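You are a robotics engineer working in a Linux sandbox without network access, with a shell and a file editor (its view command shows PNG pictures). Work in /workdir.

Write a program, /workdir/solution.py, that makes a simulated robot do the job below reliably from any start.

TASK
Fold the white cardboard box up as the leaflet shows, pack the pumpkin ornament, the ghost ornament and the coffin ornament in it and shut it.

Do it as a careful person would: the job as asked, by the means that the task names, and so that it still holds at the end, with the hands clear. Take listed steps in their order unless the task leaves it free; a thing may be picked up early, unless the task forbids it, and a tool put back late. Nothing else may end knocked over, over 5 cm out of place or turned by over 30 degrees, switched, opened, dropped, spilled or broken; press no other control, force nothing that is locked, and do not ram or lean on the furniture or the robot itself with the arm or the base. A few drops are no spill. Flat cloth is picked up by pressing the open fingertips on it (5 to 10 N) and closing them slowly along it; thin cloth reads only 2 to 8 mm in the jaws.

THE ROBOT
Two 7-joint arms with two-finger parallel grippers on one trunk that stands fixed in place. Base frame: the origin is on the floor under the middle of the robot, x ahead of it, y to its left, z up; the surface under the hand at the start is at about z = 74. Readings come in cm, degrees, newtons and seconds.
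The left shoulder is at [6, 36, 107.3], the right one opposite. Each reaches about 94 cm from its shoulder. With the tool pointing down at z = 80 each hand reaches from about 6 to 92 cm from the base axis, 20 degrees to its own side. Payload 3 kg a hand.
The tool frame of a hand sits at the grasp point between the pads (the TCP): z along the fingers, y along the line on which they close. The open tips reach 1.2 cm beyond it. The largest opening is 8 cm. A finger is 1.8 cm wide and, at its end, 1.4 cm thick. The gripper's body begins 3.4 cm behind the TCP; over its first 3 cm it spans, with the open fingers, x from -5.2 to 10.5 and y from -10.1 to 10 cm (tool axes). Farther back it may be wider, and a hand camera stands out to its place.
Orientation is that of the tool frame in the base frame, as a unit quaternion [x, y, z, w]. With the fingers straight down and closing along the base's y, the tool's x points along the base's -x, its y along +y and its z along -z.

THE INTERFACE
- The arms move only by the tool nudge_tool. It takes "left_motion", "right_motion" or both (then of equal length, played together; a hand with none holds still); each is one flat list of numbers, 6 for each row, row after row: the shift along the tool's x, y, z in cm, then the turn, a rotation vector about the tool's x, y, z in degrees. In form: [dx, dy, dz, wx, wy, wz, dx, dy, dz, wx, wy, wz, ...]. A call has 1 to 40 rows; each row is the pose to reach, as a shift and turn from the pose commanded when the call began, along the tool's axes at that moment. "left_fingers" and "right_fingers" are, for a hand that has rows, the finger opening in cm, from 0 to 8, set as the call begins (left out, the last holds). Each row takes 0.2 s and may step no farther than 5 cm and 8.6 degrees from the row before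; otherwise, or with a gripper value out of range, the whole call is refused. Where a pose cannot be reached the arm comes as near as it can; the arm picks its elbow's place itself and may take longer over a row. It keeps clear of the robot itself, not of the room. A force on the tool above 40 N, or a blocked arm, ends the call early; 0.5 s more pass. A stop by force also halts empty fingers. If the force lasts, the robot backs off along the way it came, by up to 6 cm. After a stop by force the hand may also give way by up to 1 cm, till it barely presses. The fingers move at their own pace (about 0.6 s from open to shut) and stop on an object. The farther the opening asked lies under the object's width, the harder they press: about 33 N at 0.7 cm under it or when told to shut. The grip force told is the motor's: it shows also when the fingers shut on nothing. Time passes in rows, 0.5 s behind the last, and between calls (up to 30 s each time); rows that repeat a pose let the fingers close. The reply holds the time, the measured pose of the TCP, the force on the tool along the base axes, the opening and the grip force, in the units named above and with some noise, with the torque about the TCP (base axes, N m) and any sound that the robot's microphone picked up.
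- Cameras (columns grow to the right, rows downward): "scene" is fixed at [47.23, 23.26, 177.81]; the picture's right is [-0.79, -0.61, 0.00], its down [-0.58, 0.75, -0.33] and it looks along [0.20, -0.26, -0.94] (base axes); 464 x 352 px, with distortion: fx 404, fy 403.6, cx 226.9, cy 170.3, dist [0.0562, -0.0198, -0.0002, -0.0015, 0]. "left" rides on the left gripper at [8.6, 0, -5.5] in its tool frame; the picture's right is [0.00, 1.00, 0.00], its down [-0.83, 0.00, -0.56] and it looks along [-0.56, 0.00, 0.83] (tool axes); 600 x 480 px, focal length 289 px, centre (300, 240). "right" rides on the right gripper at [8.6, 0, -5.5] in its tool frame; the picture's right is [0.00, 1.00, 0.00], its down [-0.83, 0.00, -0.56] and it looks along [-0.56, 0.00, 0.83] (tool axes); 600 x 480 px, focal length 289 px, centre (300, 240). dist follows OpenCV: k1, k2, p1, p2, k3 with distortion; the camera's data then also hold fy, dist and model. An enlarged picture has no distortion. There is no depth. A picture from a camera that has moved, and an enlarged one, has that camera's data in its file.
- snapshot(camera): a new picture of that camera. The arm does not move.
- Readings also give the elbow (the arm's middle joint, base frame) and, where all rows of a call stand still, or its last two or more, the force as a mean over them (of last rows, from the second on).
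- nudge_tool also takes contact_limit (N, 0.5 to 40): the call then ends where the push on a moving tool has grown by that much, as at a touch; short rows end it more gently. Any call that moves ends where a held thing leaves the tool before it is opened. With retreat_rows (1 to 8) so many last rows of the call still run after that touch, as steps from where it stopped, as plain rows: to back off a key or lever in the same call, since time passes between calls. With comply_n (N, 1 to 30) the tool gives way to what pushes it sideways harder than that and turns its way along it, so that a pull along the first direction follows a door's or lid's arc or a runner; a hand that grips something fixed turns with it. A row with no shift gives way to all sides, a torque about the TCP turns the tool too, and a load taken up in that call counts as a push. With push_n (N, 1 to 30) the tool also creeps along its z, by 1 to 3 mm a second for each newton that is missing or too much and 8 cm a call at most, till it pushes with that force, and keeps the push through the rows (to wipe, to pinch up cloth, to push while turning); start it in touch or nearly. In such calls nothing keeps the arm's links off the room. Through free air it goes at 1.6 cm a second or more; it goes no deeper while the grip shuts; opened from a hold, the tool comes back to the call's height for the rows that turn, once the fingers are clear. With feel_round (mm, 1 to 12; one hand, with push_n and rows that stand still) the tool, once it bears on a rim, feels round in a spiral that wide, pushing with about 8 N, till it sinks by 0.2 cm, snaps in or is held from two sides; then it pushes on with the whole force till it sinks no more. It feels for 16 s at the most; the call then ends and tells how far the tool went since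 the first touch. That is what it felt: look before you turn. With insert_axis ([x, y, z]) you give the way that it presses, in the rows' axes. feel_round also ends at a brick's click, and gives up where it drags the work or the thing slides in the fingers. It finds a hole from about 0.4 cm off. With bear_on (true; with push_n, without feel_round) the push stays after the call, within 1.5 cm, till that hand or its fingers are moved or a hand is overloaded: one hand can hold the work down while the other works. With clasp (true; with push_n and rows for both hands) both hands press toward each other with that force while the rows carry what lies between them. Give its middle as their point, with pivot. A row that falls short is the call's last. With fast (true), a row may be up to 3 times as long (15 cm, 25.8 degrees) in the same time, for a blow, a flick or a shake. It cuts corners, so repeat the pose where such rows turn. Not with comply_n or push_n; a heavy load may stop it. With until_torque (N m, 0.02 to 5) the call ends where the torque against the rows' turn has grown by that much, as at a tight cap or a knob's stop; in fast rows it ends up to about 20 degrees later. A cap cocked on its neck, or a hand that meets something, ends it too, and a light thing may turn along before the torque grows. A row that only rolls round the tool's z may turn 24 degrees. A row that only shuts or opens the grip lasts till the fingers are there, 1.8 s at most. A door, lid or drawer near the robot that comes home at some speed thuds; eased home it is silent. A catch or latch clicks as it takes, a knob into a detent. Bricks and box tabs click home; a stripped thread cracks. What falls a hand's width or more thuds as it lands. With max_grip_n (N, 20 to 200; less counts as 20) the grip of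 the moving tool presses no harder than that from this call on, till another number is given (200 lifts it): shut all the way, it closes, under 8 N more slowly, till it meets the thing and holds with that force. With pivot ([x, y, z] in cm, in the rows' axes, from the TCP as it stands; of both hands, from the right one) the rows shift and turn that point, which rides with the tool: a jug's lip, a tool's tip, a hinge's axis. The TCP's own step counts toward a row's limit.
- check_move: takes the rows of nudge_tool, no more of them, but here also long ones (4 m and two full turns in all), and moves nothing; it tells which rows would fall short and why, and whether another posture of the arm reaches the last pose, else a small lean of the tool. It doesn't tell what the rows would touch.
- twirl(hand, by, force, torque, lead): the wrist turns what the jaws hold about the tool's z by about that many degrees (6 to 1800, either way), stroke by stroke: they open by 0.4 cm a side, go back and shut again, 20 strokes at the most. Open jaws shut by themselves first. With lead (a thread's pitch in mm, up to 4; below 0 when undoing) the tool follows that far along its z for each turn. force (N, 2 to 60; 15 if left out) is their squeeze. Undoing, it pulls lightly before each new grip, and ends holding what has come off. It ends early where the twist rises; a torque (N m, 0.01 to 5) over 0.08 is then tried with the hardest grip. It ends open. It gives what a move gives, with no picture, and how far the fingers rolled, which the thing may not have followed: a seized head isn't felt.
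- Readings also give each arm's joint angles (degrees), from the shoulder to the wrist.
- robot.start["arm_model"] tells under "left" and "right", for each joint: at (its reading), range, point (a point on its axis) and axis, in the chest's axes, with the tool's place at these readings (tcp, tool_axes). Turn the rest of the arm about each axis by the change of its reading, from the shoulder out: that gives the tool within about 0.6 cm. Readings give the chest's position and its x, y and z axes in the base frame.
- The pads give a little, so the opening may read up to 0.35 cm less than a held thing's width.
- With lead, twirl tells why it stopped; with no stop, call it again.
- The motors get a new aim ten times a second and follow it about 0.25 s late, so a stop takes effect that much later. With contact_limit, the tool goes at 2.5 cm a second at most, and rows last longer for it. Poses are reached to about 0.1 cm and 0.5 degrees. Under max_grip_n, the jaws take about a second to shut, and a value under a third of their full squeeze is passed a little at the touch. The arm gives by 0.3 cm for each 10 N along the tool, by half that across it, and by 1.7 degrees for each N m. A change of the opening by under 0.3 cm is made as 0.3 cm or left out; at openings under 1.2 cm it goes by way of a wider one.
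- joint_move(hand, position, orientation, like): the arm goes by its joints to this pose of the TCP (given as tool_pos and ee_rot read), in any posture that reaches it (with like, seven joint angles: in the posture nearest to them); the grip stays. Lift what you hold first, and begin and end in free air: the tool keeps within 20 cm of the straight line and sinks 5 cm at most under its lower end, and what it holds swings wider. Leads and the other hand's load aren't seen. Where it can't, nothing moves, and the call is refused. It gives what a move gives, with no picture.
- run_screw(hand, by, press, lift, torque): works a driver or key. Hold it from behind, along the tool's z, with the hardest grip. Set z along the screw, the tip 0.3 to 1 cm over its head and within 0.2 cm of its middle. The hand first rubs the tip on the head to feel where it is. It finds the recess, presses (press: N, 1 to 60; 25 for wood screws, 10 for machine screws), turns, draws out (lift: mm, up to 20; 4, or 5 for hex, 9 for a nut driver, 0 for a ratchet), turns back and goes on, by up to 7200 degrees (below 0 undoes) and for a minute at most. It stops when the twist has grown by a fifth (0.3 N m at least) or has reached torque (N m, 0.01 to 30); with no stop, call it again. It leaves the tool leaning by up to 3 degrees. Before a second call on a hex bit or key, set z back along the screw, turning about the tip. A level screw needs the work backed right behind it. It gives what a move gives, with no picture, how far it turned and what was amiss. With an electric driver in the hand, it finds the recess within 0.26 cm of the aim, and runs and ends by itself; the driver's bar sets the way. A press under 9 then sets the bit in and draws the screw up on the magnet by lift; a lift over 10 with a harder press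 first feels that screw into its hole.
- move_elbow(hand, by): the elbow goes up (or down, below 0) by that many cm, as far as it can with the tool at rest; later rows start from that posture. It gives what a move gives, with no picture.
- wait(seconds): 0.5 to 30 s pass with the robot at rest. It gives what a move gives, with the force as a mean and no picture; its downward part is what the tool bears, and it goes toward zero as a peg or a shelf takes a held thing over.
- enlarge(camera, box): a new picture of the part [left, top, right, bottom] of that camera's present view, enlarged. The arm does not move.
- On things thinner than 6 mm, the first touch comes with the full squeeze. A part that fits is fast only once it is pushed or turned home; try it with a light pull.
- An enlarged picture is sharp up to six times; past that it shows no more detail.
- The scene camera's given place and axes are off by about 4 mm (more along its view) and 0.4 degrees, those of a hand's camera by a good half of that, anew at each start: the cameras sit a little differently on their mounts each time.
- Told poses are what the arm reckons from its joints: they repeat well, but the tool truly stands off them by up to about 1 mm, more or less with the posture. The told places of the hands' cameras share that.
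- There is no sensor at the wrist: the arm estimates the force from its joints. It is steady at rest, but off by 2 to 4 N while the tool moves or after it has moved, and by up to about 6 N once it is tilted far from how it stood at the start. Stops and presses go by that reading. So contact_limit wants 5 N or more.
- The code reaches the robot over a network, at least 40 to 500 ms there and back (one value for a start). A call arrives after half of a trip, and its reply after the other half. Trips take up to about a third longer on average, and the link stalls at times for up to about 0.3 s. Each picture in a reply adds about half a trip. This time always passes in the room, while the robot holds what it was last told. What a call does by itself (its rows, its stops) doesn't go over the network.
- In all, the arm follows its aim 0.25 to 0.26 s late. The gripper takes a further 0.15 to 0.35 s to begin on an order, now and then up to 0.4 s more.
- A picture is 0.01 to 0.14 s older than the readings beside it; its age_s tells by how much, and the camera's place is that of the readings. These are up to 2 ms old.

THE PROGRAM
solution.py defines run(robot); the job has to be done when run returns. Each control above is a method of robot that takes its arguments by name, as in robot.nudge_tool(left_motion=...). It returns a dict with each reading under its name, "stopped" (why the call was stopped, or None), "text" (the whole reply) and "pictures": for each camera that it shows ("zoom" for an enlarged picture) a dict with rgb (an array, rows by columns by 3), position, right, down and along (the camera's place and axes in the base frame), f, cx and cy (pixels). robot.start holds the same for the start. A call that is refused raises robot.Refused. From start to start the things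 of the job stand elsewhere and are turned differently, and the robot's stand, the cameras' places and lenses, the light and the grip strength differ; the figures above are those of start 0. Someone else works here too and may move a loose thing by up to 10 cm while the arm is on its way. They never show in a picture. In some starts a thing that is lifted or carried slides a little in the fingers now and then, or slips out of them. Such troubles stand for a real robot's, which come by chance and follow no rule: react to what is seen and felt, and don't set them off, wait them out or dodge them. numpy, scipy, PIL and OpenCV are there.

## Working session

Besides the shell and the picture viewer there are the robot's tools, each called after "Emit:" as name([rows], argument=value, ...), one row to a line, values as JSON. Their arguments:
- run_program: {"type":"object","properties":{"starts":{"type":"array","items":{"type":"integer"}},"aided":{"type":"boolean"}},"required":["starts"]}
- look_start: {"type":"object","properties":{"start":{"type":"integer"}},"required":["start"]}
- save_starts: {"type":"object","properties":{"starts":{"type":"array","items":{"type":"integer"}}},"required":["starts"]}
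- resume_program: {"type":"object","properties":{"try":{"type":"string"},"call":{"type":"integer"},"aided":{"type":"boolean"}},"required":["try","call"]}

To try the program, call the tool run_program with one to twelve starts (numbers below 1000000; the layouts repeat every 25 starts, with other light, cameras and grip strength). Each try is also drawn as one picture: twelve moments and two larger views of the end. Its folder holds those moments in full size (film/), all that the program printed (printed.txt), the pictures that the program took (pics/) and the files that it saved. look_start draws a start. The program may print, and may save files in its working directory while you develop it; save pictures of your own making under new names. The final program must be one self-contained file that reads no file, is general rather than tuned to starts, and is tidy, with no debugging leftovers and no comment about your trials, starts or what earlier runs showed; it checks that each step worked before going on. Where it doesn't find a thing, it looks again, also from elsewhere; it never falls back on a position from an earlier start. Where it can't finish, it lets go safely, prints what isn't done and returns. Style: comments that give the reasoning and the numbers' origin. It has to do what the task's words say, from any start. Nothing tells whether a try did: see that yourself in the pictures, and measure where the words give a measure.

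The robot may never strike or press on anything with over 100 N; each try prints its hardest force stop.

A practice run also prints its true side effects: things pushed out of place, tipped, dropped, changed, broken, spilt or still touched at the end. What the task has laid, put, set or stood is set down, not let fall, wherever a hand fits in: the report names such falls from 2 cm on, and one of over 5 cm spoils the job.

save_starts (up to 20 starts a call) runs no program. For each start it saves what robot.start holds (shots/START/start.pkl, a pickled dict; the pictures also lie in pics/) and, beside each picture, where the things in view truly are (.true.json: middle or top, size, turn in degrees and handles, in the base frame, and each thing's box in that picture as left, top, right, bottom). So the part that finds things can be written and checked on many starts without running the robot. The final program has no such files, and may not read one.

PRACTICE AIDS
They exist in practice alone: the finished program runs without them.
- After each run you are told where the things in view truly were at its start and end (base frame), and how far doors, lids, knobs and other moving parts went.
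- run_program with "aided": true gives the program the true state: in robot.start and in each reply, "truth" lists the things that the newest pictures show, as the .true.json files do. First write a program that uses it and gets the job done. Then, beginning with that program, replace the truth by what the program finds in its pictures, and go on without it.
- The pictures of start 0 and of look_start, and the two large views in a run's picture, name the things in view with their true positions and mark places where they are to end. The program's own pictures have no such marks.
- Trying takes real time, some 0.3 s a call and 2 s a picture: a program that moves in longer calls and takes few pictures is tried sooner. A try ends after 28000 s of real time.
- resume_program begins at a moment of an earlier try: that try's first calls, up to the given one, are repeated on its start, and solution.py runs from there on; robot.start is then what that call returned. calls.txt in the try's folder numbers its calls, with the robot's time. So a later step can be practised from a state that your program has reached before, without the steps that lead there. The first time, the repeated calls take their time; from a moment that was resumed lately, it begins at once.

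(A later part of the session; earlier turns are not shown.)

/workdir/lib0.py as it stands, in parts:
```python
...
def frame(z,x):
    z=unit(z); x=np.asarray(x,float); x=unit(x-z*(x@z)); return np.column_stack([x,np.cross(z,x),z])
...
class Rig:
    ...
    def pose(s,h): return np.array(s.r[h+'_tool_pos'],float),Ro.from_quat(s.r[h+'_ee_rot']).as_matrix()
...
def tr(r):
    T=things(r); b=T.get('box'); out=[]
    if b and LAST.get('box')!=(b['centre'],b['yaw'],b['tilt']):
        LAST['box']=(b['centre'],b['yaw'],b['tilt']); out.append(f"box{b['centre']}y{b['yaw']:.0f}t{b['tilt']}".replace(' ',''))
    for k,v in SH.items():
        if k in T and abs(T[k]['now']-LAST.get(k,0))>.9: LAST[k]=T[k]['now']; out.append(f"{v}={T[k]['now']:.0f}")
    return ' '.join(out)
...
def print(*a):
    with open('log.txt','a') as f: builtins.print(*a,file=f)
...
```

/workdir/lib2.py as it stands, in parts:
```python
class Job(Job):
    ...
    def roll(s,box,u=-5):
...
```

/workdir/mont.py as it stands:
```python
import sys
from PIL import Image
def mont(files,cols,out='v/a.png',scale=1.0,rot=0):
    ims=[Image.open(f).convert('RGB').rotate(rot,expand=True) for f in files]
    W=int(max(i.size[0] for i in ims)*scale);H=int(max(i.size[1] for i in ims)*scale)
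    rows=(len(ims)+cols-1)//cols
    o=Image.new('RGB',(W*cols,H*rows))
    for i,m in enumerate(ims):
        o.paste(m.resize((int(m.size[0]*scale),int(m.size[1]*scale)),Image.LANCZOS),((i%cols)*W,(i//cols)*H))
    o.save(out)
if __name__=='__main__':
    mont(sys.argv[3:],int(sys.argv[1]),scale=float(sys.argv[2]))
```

View /workdir/v/a.png

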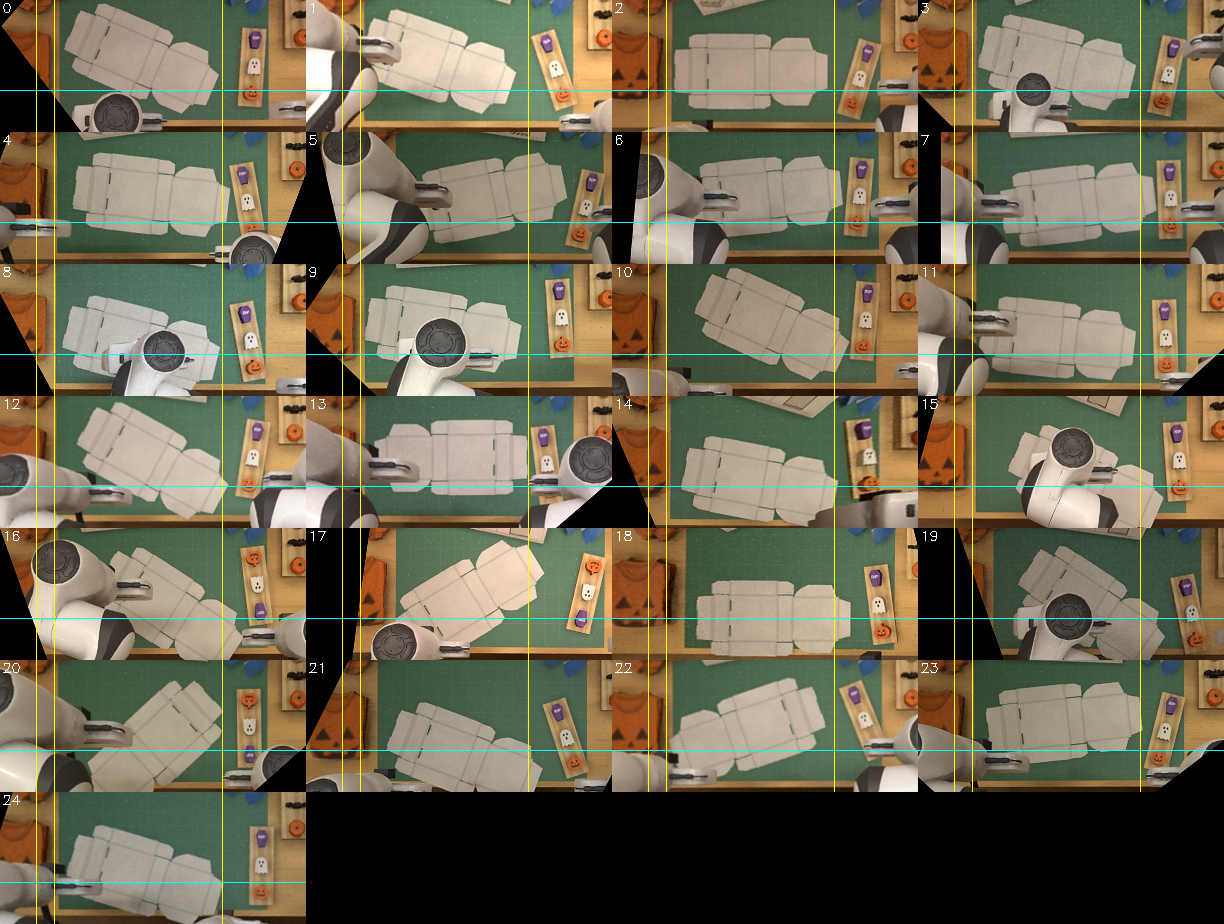

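```bash
cd /workdir
ls runs/02[3-6]*/pics runs/03[0-8]*/pics 2>/dev/null | tr '\n' ' '; python3 mont.py 3 0.7 shots/3/pics/000_left.png $(ls runs/023*/pics/*left.png | tail -1) $(ls runs/026*/pics/*left.png | tail -1) runs/038_start0/pics/112_left.png runs/038_start0/pics/175_right.png shots/3/pics/000_right.png; cat shots/3/pics/000_left.json; python3 -c "
import pickle; d=pickle.load(open('shots/3/start.pkl','rb')); print({k:(v if k!='rgb' else v.shape) for k,v in d['pictures']['scene'].items()})"
```

```text
runs/023_start0/pics: 000_left.json 000_left.png 000_right.json 000_right.png 000_scene.json 000_scene.png 034_left.json 034_left.png  runs/024_start0/pics: 035_left.json 035_left.png 097_left.json 097_left.png  runs/026_start0/pics: 110_left.json 110_left.png  runs/030_start0/pics: 112_left.json 112_left.png  runs/031_start0/pics: 112_left.json 112_left.png  runs/032_start0/pics: 112_left.json 112_left.png  runs/033_start0/pics: 112_left.json 112_left.png  runs/034_start0/pics: 166_left.json 166_left.png  runs/035_start0/pics: 170_left.json 170_left.png  runs/036_start0/pics: 170_left.json 170_left.png  runs/038_start0/pics: 112_left.json 112_left.png 175_right.json 175_right.png {"position": [39.26, 27.33, 106.99], "right": [-0.001, 1.0, 0.0003], "down": [0.8259, 0.0007, 0.5637], "along": [0.5637, 0.0008, -0.8259], "f": 289.3, "cx": 300.0, "cy": 240.0, "age_s": 0.026}{'position': array([ 26.85,  32.54, 209.82]), 'right': array([-0.6991, -0.7151,  0.    ]), 'down': array([-0.6621,  0.6473, -0.3777]), 'along': array([ 0.2701, -0.264 , -0.9259]), 'f': 478.3, 'cx': 226.9, 'cy': 170.3, 'fy': 477.8, 'dist': array([ 0.0562, -0.0198, -0.0002, -0.0015,  0.    ]), 'model': 'radial', 'age_s': 0.05, 'rgb': (352, 464, 3)}
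```

View /workdir/v/a.png

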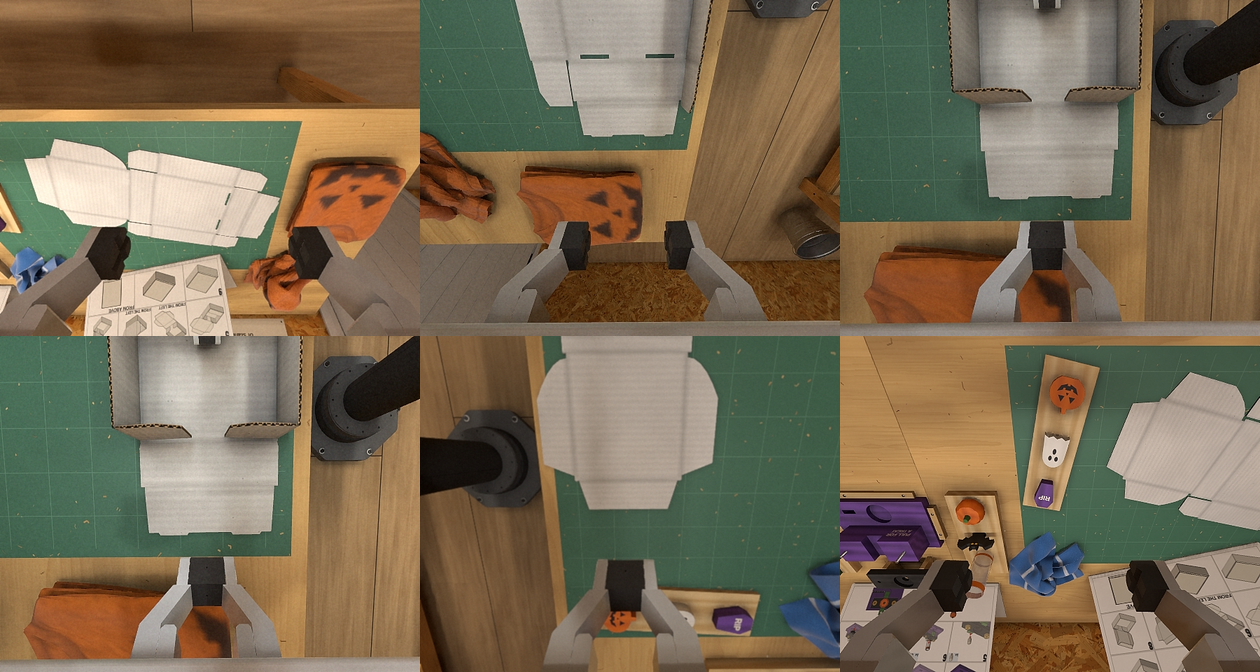

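```bash
mkdir -p /workdir/src && cd /workdir/src && cat > a_model.py <<'EOF'
"""Fold the mailer box from its flat blank, pack the three ornaments and shut it.

Units are cm, degrees, newtons and seconds. Places on the box are given as (u, v, z):
u runs across it, away from the robot, v along it toward the lid, z up from the table.
"""
import copy

import cv2
import numpy as np
from scipy import ndimage
from scipy.optimize import least_squares
from scipy.spatial.transform import Rotation

UP = np.array([0.0, 0.0, 1.0])
HANDS = ("left", "right")
TABLE = 74.0  # height of the work surface, as the task gives it


class Trouble(Exception):
    """A step did not come out as it should."""


# ---------------------------------------------------------------- small maths

def sind(angle):
    return np.sin(np.radians(angle))


def cosd(angle):
    return np.cos(np.radians(angle))


def unit(vector):
    return np.asarray(vector, float) / np.linalg.norm(vector)


def turn(axis, angle):
    """Rotation matrix about an axis."""
    return Rotation.from_rotvec(unit(axis) * angle, degrees=True).as_matrix()


def wrapped(angle):
    return (angle + 180) % 360 - 180


def steps(start, end, size):
    """Evenly spaced values after start up to end, at most size apart."""
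    return np.linspace(start, end, max(1, int(np.ceil(abs(end - start) / size))) + 1)[1:]


# -------------------------------------------------------------------- the box

# The die-cut blank, measured in rectified close-up pictures. Each number is a crease.
CARD = 0.28      # thickness
SIDE = 7.65      # u of the side walls' creases
END = 8.15       # v of the front and back walls' creases
EAR = 7.88       # v of the ears' creases
WALL = 4.91      # from a wall's crease to its top
HEIGHT = WALL + CARD / 2
WING = 7.29      # u of the wings' creases
LID = 15.22      # from the lid's crease to the flap's
INNER_END = 18.45  # -v of the inner wall's free edge, between its tabs
FLAP_END = 32.38   # v of the flap's free edge
WING_WIDTH = 4.02
WHERE = {1: "far", -1: "near"}
WHICH = {1: "back", -1: "front"}


def side_name(su):
    return f"{WHERE[su]} side"


def ear_name(su, sv):
    return f"{WHERE[su]} {WHICH[sv]} ear"


def wing_name(su):
    return f"{WHERE[su]} wing"


def blank_panels():
    """name: (parent, point on its crease, crease axis, convex outline); parents come first."""
    def both_halves(half):
        return half + [(-u, v) for u, v in half[::-1]]

    top, flap = END + WALL, END + WALL + LID
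    panels = {
        "base": (None, None, None, both_halves([(SIDE, -END), (SIDE, END)])),
        "front wall": ("base", (0, -END), (-1, 0), both_halves([(7.8, -top), (7.8, -END)])),
        "wall top": ("front wall", (0, -top), (-1, 0), both_halves([(7.4, -13.7), (7.4, -top)])),
        "inner wall": ("wall top", (0, -13.7), (-1, 0), both_halves([(7.09, -INNER_END), (7.4, -13.7)])),
        "back wall": ("base", (0, END), (1, 0), both_halves([(SIDE, END), (SIDE, top)])),
        "lid": ("back wall", (0, top), (1, 0), both_halves([(WING, top), (WING, flap)])),
        "flap": ("lid", (0, flap), (1, 0), both_halves([(6.71, flap), (5.55, FLAP_END)])),
    }
    for su in (1, -1):
        def mirrored(outline):
            return [(su * u, v) for u, v in outline][::su]

        panels[side_name(su)] = ("base", (su * SIDE, 0), (0, -su), mirrored(
            [(SIDE, -EAR), (12.55, -EAR), (12.55, EAR), (SIDE, EAR)]))
        panels[ear_name(su, -1)] = (side_name(su), (0, -EAR), (-1, 0), mirrored(
            [(8, -EAR), (8, -13.8), (11.37, -13.8), (12.36, -11.82), (12.36, -EAR)]))
        panels[ear_name(su, 1)] = (side_name(su), (0, EAR), (1, 0), mirrored(
            [(8, EAR), (12.36, EAR), (12.36, 11.45), (11.37, 13.43), (8, 13.43)]))
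        panels[wing_name(su)] = ("lid", (su * WING, 0), (0, -su), mirrored(
            [(WING, 13.7), (8.04, 13.85), (8.85, 14.38), (9.72, 15.3), (10.53, 16.6),
             (11.31, 18.17), (11.31, 26.03), (WING, 27.62)]))
        panels[f"{WHERE[su]} tab"] = ("inner wall", (0, -INNER_END), (-1, 0), mirrored(
            [(2.5, -18.74), (5.9, -18.74), (5.9, -INNER_END), (2.5, -INNER_END)]))
    return {name: (*hinge, np.array(outline)) for name, (*hinge, outline) in panels.items()}


PANELS = blank_panels()


def within(outline, points):
    """Which points lie inside a convex, anticlockwise outline."""
    along = np.roll(outline, -1, axis=0) - outline
    offset = points[:, None, :2] - outline
    return (along[:, 0] * offset[..., 1] - along[:, 1] * offset[..., 0] >= 0).all(axis=1)


class Box:
    """Where the box stands and how far each crease is folded."""

    def __init__(self, x, y, yaw, angles=None):
        self.x, self.y, self.yaw = x, y, wrapped(yaw)
        self.angles = dict(angles or {})
        self.origin = np.array([x, y, TABLE])
        self.v = np.array([-sind(yaw), cosd(yaw), 0.0])
        self.lid_side = 1 if self.v[1] > 0 else -1  # +1 with the lid to the robot's left
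        self.u = np.cross(self.v, UP) * self.lid_side
        # Each hand works at the end that lies on its own side, so the arms never cross.
        self.back, self.front = HANDS[::self.lid_side]

    def at(self, u, v, z):
        return self.origin + self.u * u + self.v * v + UP * z

    def moved(self, x, y, yaw):
        return Box(x, y, yaw, self.angles)

    def folded(self, angles):
        return Box(self.x, self.y, self.yaw, {**self.angles, **angles})

    def frames(self):
        """name: (matrix, offset) that take a point of the flat blank to the base frame."""
        frames = {"base": (np.column_stack([self.u, self.v, UP]), self.origin)}
        for name, (parent, point, axis, _) in PANELS.items():
            if parent:
                fold = turn([*axis, 0], self.angles.get(name, 0))
                point = np.array([*point, CARD / 2])
                matrix, offset = frames[parent]
                frames[name] = (matrix @ fold, matrix @ (point - fold @ point) + offset)
        return frames

    def corners(self):
        """name: the panel's corners in the base frame."""
        return {name: np.insert(PANELS[name][3], 2, CARD / 2, axis=1) @ matrix.T + offset
                for name, (matrix, offset) in self.frames().items()}


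EOF
cat > b_vision.py <<'EOF'
# --------------------------------------------------------------------- vision

FINGER_ROW = 310  # a hand's own fingers fill its camera's picture from this row down


class Picture:
    """A picture with its camera. blockers are (centre, radius) balls around the other arm."""

    def __init__(self, camera, data, mount=np.zeros(6), blockers=()):
        self.camera, self.data, self.mount, self.blockers = camera, data, mount, blockers
        self.rgb = np.asarray(data["rgb"], np.float32)
        # Card is far brighter than the mat in red and than the wood in blue.
        white = cv2.GaussianBlur((self.rgb[..., 0] + 2 * self.rgb[..., 2]) / 3, (0, 0), 0.7)
        self.white = white / np.percentile(white, 97)

    def place(self, mount=None):
        """The camera's position and axes, put right by the error of its mount."""
        mount = self.mount if mount is None else mount
        axes = np.column_stack([self.data[key] for key in ("right", "down", "along")])
        position = np.asarray(self.data["position"]) + axes @ mount[:3]
        return position, axes @ Rotation.from_rotvec(mount[3:], degrees=True).as_matrix()

    def project(self, points, mount=None):
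        position, axes = self.place(mount)
        local = (np.asarray(points) - position) @ axes
        depth = np.maximum(local[..., 2], 0.1)
        x, y = local[..., 0] / depth, local[..., 1] / depth
        if self.data.get("dist") is not None:
            k1, k2, p1, p2, k3 = self.data["dist"]
            r2 = np.minimum(x * x + y * y, 1.0)
            gain = 1 + k1 * r2 + k2 * r2 ** 2 + k3 * r2 ** 3
            x, y = (x * gain + 2 * p1 * x * y + p2 * (r2 + 2 * x * x),
                    y * gain + p1 * (r2 + 2 * y * y) + 2 * p2 * x * y)
        f = self.data["f"]
        # Pixel centres lie at half-integers in the camera's data and at integers in the array.
        return np.stack([self.data["cx"] + f * x, self.data["cy"] + self.data.get("fy", f) * y], -1) - 0.5

    def shows(self, points):
        """Which points are inside the picture and not behind a hand or an arm."""
        pixels = self.project(points)
        rows, columns = self.white.shape
        limit = [columns - 4, rows - 4 if self.camera == "scene" else FINGER_ROW]
        seen = ((pixels > 3) & (pixels < limit)).all(axis=-1)
        eye = self.place()[0]
        rays = points - eye
        for centre, radius in self.blockers:
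            share = np.clip(rays @ (centre - eye) / (rays * rays).sum(-1), 0, 1)
            seen &= np.linalg.norm(eye + rays * share[..., None] - centre, axis=-1) > radius
        return seen


class Plan:
    """A picture redrawn as seen from straight above; rows run along x and columns along y."""

    def __init__(self, picture, xs, ys, height, scale):
        self.corner, self.scale = np.array([xs[0], ys[0]]), scale
        self.x, self.y = np.meshgrid(np.arange(*xs, 1 / scale), np.arange(*ys, 1 / scale), indexing="ij")
        points = np.dstack([self.x, self.y, np.full_like(self.x, height)])
        self.rgb = cv2.remap(picture.rgb, picture.project(points).astype(np.float32), None, cv2.INTER_LINEAR)
        self.seen = picture.shows(points)

    def mat(self):
        """The cutting mat is the only thing around that is clearly more green than red and blue."""
        red, green, blue = cv2.split(cv2.GaussianBlur(self.rgb, (0, 0), 0.7))
        return self.seen & (green > 1.2 * red) & (green > 1.05 * blue)


def shadow(box, eye, corner, scale, shape):
    """Mask of the table that the box hides from the eye."""
    mask = np.zeros(shape, np.uint8)
    for points in box.corners().values():
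        flat = points + (points - eye) * ((points[:, 2:] - TABLE) / (eye[2] - points[:, 2:]))
        cv2.fillConvexPoly(mask, np.int32((flat[:, 1::-1] - corner[::-1]) * scale * 16), 1, shift=4)
    return mask


def search_box(picture, angles):
    """Rough pose of the box in a scene picture: where its outline is brightest against its surround."""
    scale, half = 2, 38  # px per cm, and cm from the base's middle that hold the whole blank
    plan = Plan(picture, (20, 115), (-50, 70), TABLE, scale)
    blue = plan.rgb[..., 2] / np.median(plan.rgb[..., 2][plan.mat()])
    blue = np.minimum(blue, 2).astype(np.float32)
    middle = np.array([68.0, 12.0])  # the middle of the mat will do for the walls' parallax
    best = (-np.inf,)
    for yaw in range(0, 360, 3):
        inside = shadow(Box(*middle, yaw, angles), picture.place()[0], middle - half, scale,
                        (2 * half * scale + 1,) * 2)
        ring = cv2.dilate(inside, np.ones((7, 7), np.uint8)) - inside
        score = cv2.filter2D(blue, -1, np.float32(inside / inside.sum() - ring / ring.sum()))
        cell = np.unravel_index(score.argmax(), score.shape)
        best = max(best, (score[cell], plan.x[cell], plan.y[cell], yaw))
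    return Box(*best[1:], angles)


def free_strip(picture, box):
    """The y range in which the mat is bare, or under the box, all across the working depth."""
    scale = 4
    plan = Plan(picture, (54, 76), (-50, 60), TABLE, scale)
    under = shadow(box, picture.place()[0], plan.corner, scale, plan.x.shape)
    free = plan.mat() | (cv2.dilate(under, np.ones((7, 7), np.uint8)) > 0) | ~plan.seen
    # Crumbs and the mat's grid lines are under 1 cm across.
    free = ~ndimage.binary_opening(~free, np.ones((scale, scale)))
    labels, _ = ndimage.label(free.all(axis=0))
    ys = plan.y[0][labels == np.bincount(labels[labels > 0]).argmax()]
    return ys[0], ys[-1]


def rim_samples():
    """Points every half cm round each panel, with the outward direction and whether the edge is cut."""
    names, points, outward = [], [], []
    for name, (*_, outline) in PANELS.items():
        for a, b in zip(outline, np.roll(outline, -1, axis=0)):
            count = int(np.linalg.norm(b - a) / 0.5)
            for share in np.linspace(0, 1, count + 1)[1:-1]:
                names.append(name)
                points.append([*(a + (b - a) * share), 0])
                outward.append(np.cross(unit([*(b - a), 0]), UP))
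    points, outward = np.array(points), np.array(outward)
    joined = [within(panel[3], points + 0.05 * outward) for panel in PANELS.values()]
    return np.array(names), points, outward, ~np.any(joined, axis=0)


RIM_NAME, RIM_POINT, RIM_OUTWARD, RIM_CUT = rim_samples()
RIM_PANEL = np.array([list(PANELS).index(name) for name in RIM_NAME])


def placed(frames, panel, points):
    """Points of the flat blank, each on the panel with that index, in the base frame."""
    matrices, offsets = (np.array(part) for part in zip(*(frames[name] for name in PANELS)))
    return np.einsum("nij,nj->ni", matrices[panel], points) + offsets[panel]


def first_hit(frames, eye, points):
    """How far beyond each point its ray from the eye first meets card; negative if before it."""
    nearest = np.full(len(points), np.inf)
    for name, (matrix, offset) in frames.items():
        start, rays = (eye - offset) @ matrix, (points - eye) @ matrix
        for face in (0, CARD):
            share = (face - start[2]) / np.where(np.abs(rays[:, 2]) < 1e-6, 1e-6, rays[:, 2])
            hit = (share > 0) & within(PANELS[name][3], start + rays * share[:, None])
            nearest = np.where(hit, np.minimum(nearest, share), nearest)
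    return (nearest - 1) * np.linalg.norm(points - eye, axis=1)


class Edges:
    """The places in a picture at which a white face of the box should give way to something darker.

    That is so at each cut edge, whose flutes are dark, and at a crease with the table behind it.
    """

    def __init__(self, box, picture, only=None):
        frames, eye = box.frames(), picture.place()[0]
        pick = np.isin(RIM_NAME, only or list(PANELS))
        panel, local, outward = RIM_PANEL[pick], RIM_POINT[pick].copy(), RIM_OUTWARD[pick]
        rim = placed(frames, panel, local)
        facing = ((placed(frames, panel, local + UP) - rim) * (eye - rim)).sum(1)
        local[:, 2] = CARD * (facing > 0)
        rim, along, inner, outer = (placed(frames, panel, local + shift) for shift in (
            0, 0.1 * np.cross(UP, outward), -0.6 * outward, 0.55 * outward))
        pixels = picture.project(rim)
        tangent = picture.project(along) - pixels
        tangent /= np.linalg.norm(tangent, axis=1, keepdims=True) + 1e-9
        normal = tangent[:, ::-1] * [1, -1]
        width = ((pixels - picture.project(inner)) * normal).sum(1)
        normal *= np.sign(width)[:, None]
        beyond = first_hit(frames, eye, outer)
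        use = (picture.shows(rim) & (np.abs(width) > 0.8)       # not seen edge-on
               & (first_hit(frames, eye, rim) > -0.3) & (first_hit(frames, eye, inner) > -0.3)
               & np.where(RIM_CUT[pick], beyond > 0.5, np.isinf(beyond)))  # no slit to a neighbour
        self.picture, self.panel, self.local = picture, panel[use], local[use]
        self.pixels, self.normal, self.tangent = pixels[use], normal[use], tangent[use]

    def drops(self, offsets):
        """The fall in whiteness per px at these offsets along each normal."""
        def profile(shift):
            # Three lines side by side even out the pattern of the flutes.
            spots = (self.pixels[:, None, None] + self.normal[:, None, None] * (offsets + shift)[:, None, None]
                     + self.tangent[:, None, None] * np.array([-1.5, 0, 1.5])[:, None])
            return ndimage.map_coordinates(self.picture.white, [spots[..., 1], spots[..., 0]],
                                           order=1, mode="nearest").mean(-1)
        return profile(-0.5) - profile(0.5)

    def find(self, reach):
        """Look for each edge within reach px; sets found (px) and weight (0 where there is none)."""
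        offsets = np.arange(-reach, reach + 0.1, 0.25)
        drops = np.maximum(self.drops(offsets), 0)
        peak = (drops * (1 - 0.4 * np.abs(offsets) / reach)).argmax(axis=1)
        near = drops ** 2 * (np.abs(offsets - offsets[peak, None]) < 1.3) + 1e-12
        self.found = self.pixels + self.normal * (near @ offsets / near.sum(1))[:, None]
        # Card against the mat falls by about 0.2 a px, grain and print by under 0.02.
        self.weight = np.clip((drops[np.arange(len(peak)), peak] - 0.02) / 0.06, 0, 1)

    def misses(self, frames, mount):
        pixels = self.picture.project(placed(frames, self.panel, self.local), mount)
        return ((self.found - pixels) * self.normal).sum(1)


def fit_box(box, pictures, creases=(), calibrate=False, reach=0.9):
    """Fit the box's pose and those creases to the edges, which are first sought within reach cm.

    With calibrate, the errors of the cameras' mounts are fitted too and left in the pictures.
    Gives the box and the share of its edges that were found in place, 0 if they don't fix the pose.
    """
    cameras = sorted({picture.camera for picture in pictures}) if calibrate else []
    # Pose, swelling of bright areas by blur (px), creases, mounts: first guess and how far it may be off.
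    guess = np.array([box.x, box.y, box.yaw, 0] + [box.angles.get(name, 0) for name in creases]
                     + [0] * 6 * len(cameras), float)
    spread = np.array([5, 5, 10, 0.3] + [5] * len(creases) + [0.25] * 6 * len(cameras))

    def unpack(values):
        mounts = dict(zip(cameras, values[4 + len(creases):].reshape(-1, 6)))
        return box.moved(*values[:3]).folded(dict(zip(creases, values[4:]))), mounts

    def misses(values):
        trial, mounts = unpack(values)
        frames = trial.frames()
        return np.concatenate([edges.misses(frames, mounts.get(edges.picture.camera))
                               for edges in views]) - values[3]

    values = guess.copy()
    for stage in (1, 0.5, 0.25, 0):
        trial, mounts = unpack(values)
        views, widest = [], 0
        for picture in pictures:
            picture.mount = mounts.get(picture.camera, picture.mount)
            views.append(Edges(trial, picture))
            distance = np.linalg.norm(picture.place()[0] - box.origin)
            pixels = max(2.5, stage * reach * picture.data["f"] / distance)
            views[-1].find(pixels)
            widest = max(widest, pixels)
        weight = np.concatenate([edges.weight for edges in views])
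        if weight.sum() < 20:
            return box, 0.0
        for scale in (widest / 2, widest / 5):  # px; misses beyond this count less and less
            trust = np.sqrt(weight / (1 + (misses(values) / scale) ** 2) ** 2)
            result = least_squares(lambda x: np.r_[trust * misses(x), (x - guess) / spread], values,
                                   method="lm", max_nfev=8 * len(values))
            values = result.x
    trial, mounts = unpack(values)
    for picture in pictures:
        picture.mount = mounts.get(picture.camera, picture.mount)
    doubt = np.sqrt(np.diag(np.linalg.inv(result.jac.T @ result.jac)))
    share = np.mean((weight > 0.15) & (np.abs(misses(values)) < 1.5))
    return trial, share if doubt[:2].max() < 0.15 else 0.0


EOF
cd /workdir && cat > vis.py <<'EOF'
import json,pickle,glob,time,numpy as np
exec(open('/workdir/src/a_model.py').read()+open('/workdir/src/b_vision.py').read())
from PIL import Image
np.set_printoptions(precision=2,suppress=True,linewidth=160)
def load(f,mount=np.zeros(6),blockers=()):
    d=json.load(open(f[:-4]+'.json')); d['rgb']=np.array(Image.open(f).convert('RGB'))
    return Picture(f[:-4].split('_')[-1],d,mount,blockers)
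def truth0(s):
    T={}
    for f in glob.glob(f'/workdir/shots/{s}/**/*.true.json',recursive=True):
        d=json.load(open(f)); d=d['things'] if isinstance(d,dict) else d
        for t in d: T[t['name']]=t
    return T
def overlay(box,pic,z=1,only=None):
    e=Edges(box,pic,only); e.find(2.5); m=e.misses(box.frames(),None)
    im=cv2.resize(np.uint8(pic.rgb),None,fx=z,fy=z,interpolation=cv2.INTER_CUBIC)
    for p,w,k in zip(e.pixels,e.weight,m): cv2.circle(im,tuple(np.int32(((p+.5)*z-.5)*16)),16,(0,0,255) if w>.15 and abs(k)<1.5 else (255,0,0),-1,shift=4)
    return im
def sheet(ims,cols,f='/workdir/v/a.png',scale=1):
    H=max(i.shape[0] for i in ims); W=max(i.shape[1] for i in ims); n=-(-len(ims)//cols); o=np.zeros((H*n,W*cols,3),np.uint8)
    for k,i in enumerate(ims): o[k//cols*H:k//cols*H+i.shape[0],k%cols*W:k%cols*W+i.shape[1]]=i
    if scale!=1: o=cv2.resize(o,None,fx=scale,fy=scale,interpolation=cv2.INTER_AREA)
    cv2.imwrite(f,o[...,::-1])
EOF
cat > t1.py <<'EOF'
from vis import *
for s in range(25):
    t0=time.time(); b=truth0(s)['white cardboard box']; tr=np.array([*b['centre'][:2],b['yaw']])
    E=lambda x: np.array([x.x-tr[0],x.y-tr[1],wrapped(x.yaw-tr[2])])
    sc=load(f'shots/{s}/pics/000_scene.png'); c=search_box(sc,{}); f,q=fit_box(c,[sc],reach=1.5); st=free_strip(sc,f)
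    o=f'{s} coarse{E(c)} fit{E(f)} {q:.2f} strip{np.array(st)}'
    ps=[load(f'shots/{s}/pics/000_{h}.png') for h in HANDS]; g,q=fit_box(f,ps,calibrate=True,reach=1.5)
    print(o,f'hands{E(g)} {q:.2f} {time.time()-t0:.1f}s')
EOF
python3 t1.py
```

```text
0 coarse[ 0.  -0.7 -1. ] fit[-0.12 -0.56 -0.26] 0.98 strip[-16.25   8.5 ] hands[-0.11 -0.25 -0.26] 0.00 1.3s
1 coarse[-0.2  0.   1. ] fit[-0.38 -0.05 -0.06] 0.90 strip[-13.75  37.5 ] hands[-0.17 -0.11  0.2 ] 0.00 1.1s
2 coarse[-0.6 -0.7  0. ] fit[-0.78 -0.58 -0.25] 1.00 strip[-12.    41.25] hands[-0.24  0.16  0.08] 0.00 1.0s
3 coarse[ 0.4 -0.4 -2. ] fit[ 0.24 -0.39 -0.34] 0.86 strip[-13.5  10.5] hands[-0.16 -0.07 -0.01] 0.00 1.1s
4 coarse[-0.2  0.2  1. ] fit[-0.22 -0.01  0.27] 1.00 strip[-14.75  38.  ] hands[-0.11 -0.12 -0.15] 0.00 1.1s
5 coarse[  4.7  34.3 -89. ] fit[  4.51  34.11 -89.48] 0.00 strip[28.75 59.75] hands[  4.51  34.11 -89.48] 0.00 0.7s
6 coarse[  -7.4   26.  -104. ] fit[  -7.34   25.9  -102.98] 0.00 strip[31.5  59.75] hands[  -7.34   25.9  -102.98] 0.00 0.7s
7 coarse[ 0.1 -0.5 -1. ] fit[ 0.17 -0.49 -0.13] 0.93 strip[-17.    31.75] hands[0.09 0.08 0.01] 0.00 1.1s
8 coarse[-1.5 11.3 53. ] fit[-1.48 11.76 52.94] 0.00 strip[24. 43.] hands[-1.35 11.75 52.56] 0.00 1.0s
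9 coarse[-20.9  -1.5 -39. ] fit[-20.97  -1.08 -39.76] 0.16 strip[-17.75  -9.75] hands[-20.97  -1.08 -39.76] 0.00 0.9s
10 coarse[0.3 1.1 0. ] fit[ 0.36  0.93 -0.48] 1.00 strip[-16.25  35.5 ] hands[-0.3  -0.32 -0.47] 0.00 1.0s
11 coarse[ 0.4 -0.2  0. ] fit[ 0.47 -0.32 -0.2 ] 0.93 strip[-15.25  37.75] hands[-0.14 -0.15 -0.04] 0.00 1.0s
12 coarse[ 0.4  0.7 -1. ] fit[0.23 0.65 0.19] 0.99 strip[-15.75  17.5 ] hands[0.14 0.04 0.21] 0.00 1.0s
13 coarse[-0.2 -0.2 -1. ] fit[-0.12 -0.27 -0.68] 0.92 strip[-11.25  36.  ] hands[ 0.09 -0.13 -0.45] 0.00 1.1s
14 coarse[-1.  -0.6 -2. ] fit[-1.13 -0.22 -0.78] 0.93 strip[-12.25  42.  ] hands[ 0.09 -0.27 -0.8 ] 0.00 1.1s
15 coarse[-8. -6. 23.] fit[-7.9  -5.79 23.02] 0.18 strip[32.5  41.75] hands[-8.2  -6.37 22.85] 0.00 1.1s
16 coarse[ 0.9 -0.8 -3. ] fit[-0.03 -0.14  0.02] 0.77 strip[-18.25  16.75] hands[-0.22  0.13 -0.14] 0.00 1.1s
17 coarse[ 0.2 -0.3 -1. ] fit[ 0.25 -0.55  0.15] 0.80 strip[-9.25 29.75] hands[-0.03  0.01  0.42] 0.00 1.0s
18 coarse[-0.2  0.   0. ] fit[-0.12 -0.08 -0.51] 1.00 strip[-21.75  37.  ] hands[-0.14 -0.   -0.02] 0.00 1.0s
19 coarse[ 0.  -0.9  1. ] fit[-0.34 -0.61  0.53] 0.86 strip[-21.25  12.75] hands[0.06 0.07 0.48] 0.00 1.0s
20 coarse[-0.6  0.  -1. ] fit[-0.67  0.03 -0.02] 0.91 strip[-12.75  22.5 ] hands[-0.4   0.18  0.11] 0.00 1.0s
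21 coarse[-0.2  0.3  0. ] fit[-0.44  0.28  0.22] 1.00 strip[-16.75  32.25] hands[-0.13 -0.14  0.14] 0.00 1.1s
22 coarse[-0.5 -1.1  0. ] fit[-0.44 -0.96  0.73] 0.89 strip[-15.5  40.5] hands[-0.02 -0.1   0.35] 0.00 1.1s
23 coarse[0.1 0.3 0. ] fit[-0.14  0.37  0.02] 0.92 strip[-12.75  24.75] hands[-0.28 -0.08 -0.06] 0.00 1.1s
24 coarse[0.4 0.1 1. ] fit[ 0.74 -0.2  -0.62] 0.97 strip[-20.25  37.  ] hands[-0.09 -0.09 -0.54] 0.00 1.1s
```

```bash
cd /workdir && ls && cat src/a_model.py
```

```text
check.py
e1.py
e10.py
e11.py
e12.py
e13.py
e14.py
e15.py
e16.py
e17.py
e18.py
e19.py
e2.py
e20.py
e21.py
e22.py
e23.py
e24.py
e25.py
e25_ok.py
e3.py
e4.py
e5.py
e6.py
e7.py
e8.py
e9.py
geo.py
last.sh
lib0.py
lib1.py
lib2.py
lib3.py
log.txt
mk.py
mont.py
o1.py
o2.py
o3.py
ortho.py
pics
runs
shots
solution.py
src
start0
t1.py
v
vis.py
"""Fold the mailer box from its flat blank, pack the three ornaments and shut it.

Units are cm, degrees, newtons and seconds. Places on the box are given as (u, v, z):
u runs across it, away from the robot, v along it toward the lid, z up from the table.
"""
import copy

import cv2
import numpy as np
from scipy import ndimage
from scipy.optimize import least_squares
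from scipy.spatial.transform import Rotation

UP = np.array([0.0, 0.0, 1.0])
HANDS = ("left", "right")
TABLE = 74.0  # height of the work surface, as the task gives it


class Trouble(Exception):
    """A step did not come out as it should."""


# ---------------------------------------------------------------- small maths

def sind(angle):
    return np.sin(np.radians(angle))


def cosd(angle):
    return np.cos(np.radians(angle))


def unit(vector):
    return np.asarray(vector, float) / np.linalg.norm(vector)


def turn(axis, angle):
    """Rotation matrix about an axis."""
    return Rotation.from_rotvec(unit(axis) * angle, degrees=True).as_matrix()


def wrapped(angle):
    return (angle + 180) % 360 - 180


def steps(start, end, size):
    """Evenly spaced values after start up to end, at most size apart."""
    return np.linspace(start, end, max(1, int(np.ceil(abs(end - start) / size))) + 1)[1:]


# -------------------------------------------------------------------- the box

# The die-cut blank, measured in rectified close-up pictures. Each number is a crease.
CARD = 0.28      # thickness
SIDE = 7.65      # u of the side walls' creases
END = 8.15       # v of the front and back walls' creases
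EAR = 7.88       # v of the ears' creases
WALL = 4.91      # from a wall's crease to its top
HEIGHT = WALL + CARD / 2
WING = 7.29      # u of the wings' creases
LID = 15.22      # from the lid's crease to the flap's
INNER_END = 18.45  # -v of the inner wall's free edge, between its tabs
FLAP_END = 32.38   # v of the flap's free edge
WING_WIDTH = 4.02
WHERE = {1: "far", -1: "near"}
WHICH = {1: "back", -1: "front"}


def side_name(su):
    return f"{WHERE[su]} side"


def ear_name(su, sv):
    return f"{WHERE[su]} {WHICH[sv]} ear"


def wing_name(su):
    return f"{WHERE[su]} wing"


def blank_panels():
    """name: (parent, point on its crease, crease axis, convex outline); parents come first."""
    def both_halves(half):
        return half + [(-u, v) for u, v in half[::-1]]

    top, flap = END + WALL, END + WALL + LID
    panels = {
        "base": (None, None, None, both_halves([(SIDE, -END), (SIDE, END)])),
        "front wall": ("base", (0, -END), (-1, 0), both_halves([(7.8, -top), (7.8, -END)])),
        "wall top": ("front wall", (0, -top), (-1, 0), both_halves([(7.4, -13.7), (7.4, -top)])),
        "inner wall": ("wall top", (0, -13.7), (-1, 0), both_halves([(7.09, -INNER_END), (7.4, -13.7)])),
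        "back wall": ("base", (0, END), (1, 0), both_halves([(SIDE, END), (SIDE, top)])),
        "lid": ("back wall", (0, top), (1, 0), both_halves([(WING, top), (WING, flap)])),
        "flap": ("lid", (0, flap), (1, 0), both_halves([(6.71, flap), (5.55, FLAP_END)])),
    }
    for su in (1, -1):
        def mirrored(outline):
            return [(su * u, v) for u, v in outline][::su]

        panels[side_name(su)] = ("base", (su * SIDE, 0), (0, -su), mirrored(
            [(SIDE, -EAR), (12.55, -EAR), (12.55, EAR), (SIDE, EAR)]))
        panels[ear_name(su, -1)] = (side_name(su), (0, -EAR), (-1, 0), mirrored(
            [(8, -EAR), (8, -13.8), (11.37, -13.8), (12.36, -11.82), (12.36, -EAR)]))
        panels[ear_name(su, 1)] = (side_name(su), (0, EAR), (1, 0), mirrored(
            [(8, EAR), (12.36, EAR), (12.36, 11.45), (11.37, 13.43), (8, 13.43)]))
        panels[wing_name(su)] = ("lid", (su * WING, 0), (0, -su), mirrored(
            [(WING, 13.7), (8.04, 13.85), (8.85, 14.38), (9.72, 15.3), (10.53, 16.6),
             (11.31, 18.17), (11.31, 26.03), (WING, 27.62)]))
        panels[f"{WHERE[su]} tab"] = ("inner wall", (0, -INNER_END), (-1, 0), mirrored(
            [(2.5, -18.74), (5.9, -18.74), (5.9, -INNER_END), (2.5, -INNER_END)]))
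    return {name: (*hinge, np.array(outline)) for name, (*hinge, outline) in panels.items()}


PANELS = blank_panels()


def within(outline, points):
    """Which points lie inside a convex, anticlockwise outline."""
    along = np.roll(outline, -1, axis=0) - outline
    offset = points[:, None, :2] - outline
    return (along[:, 0] * offset[..., 1] - along[:, 1] * offset[..., 0] >= 0).all(axis=1)


class Box:
    """Where the box stands and how far each crease is folded."""

    def __init__(self, x, y, yaw, angles=None):
        self.x, self.y, self.yaw = x, y, wrapped(yaw)
        self.angles = dict(angles or {})
        self.origin = np.array([x, y, TABLE])
        self.v = np.array([-sind(yaw), cosd(yaw), 0.0])
        self.lid_side = 1 if self.v[1] > 0 else -1  # +1 with the lid to the robot's left
        self.u = np.cross(self.v, UP) * self.lid_side
        # Each hand works at the end that lies on its own side, so the arms never cross.
        self.back, self.front = HANDS[::self.lid_side]

    def at(self, u, v, z):
        return self.origin + self.u * u + self.v * v + UP * z

    def moved(self, x, y, yaw):
        return Box(x, y, yaw, self.angles)

    def folded(self, angles):
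        return Box(self.x, self.y, self.yaw, {**self.angles, **angles})

    def frames(self):
        """name: (matrix, offset) that take a point of the flat blank to the base frame."""
        frames = {"base": (np.column_stack([self.u, self.v, UP]), self.origin)}
        for name, (parent, point, axis, _) in PANELS.items():
            if parent:
                fold = turn([*axis, 0], self.angles.get(name, 0))
                point = np.array([*point, CARD / 2])
                matrix, offset = frames[parent]
                frames[name] = (matrix @ fold, matrix @ (point - fold @ point) + offset)
        return frames

    def corners(self):
        """name: the panel's corners in the base frame."""
        return {name: np.insert(PANELS[name][3], 2, CARD / 2, axis=1) @ matrix.T + offset
                for name, (matrix, offset) in self.frames().items()}
```

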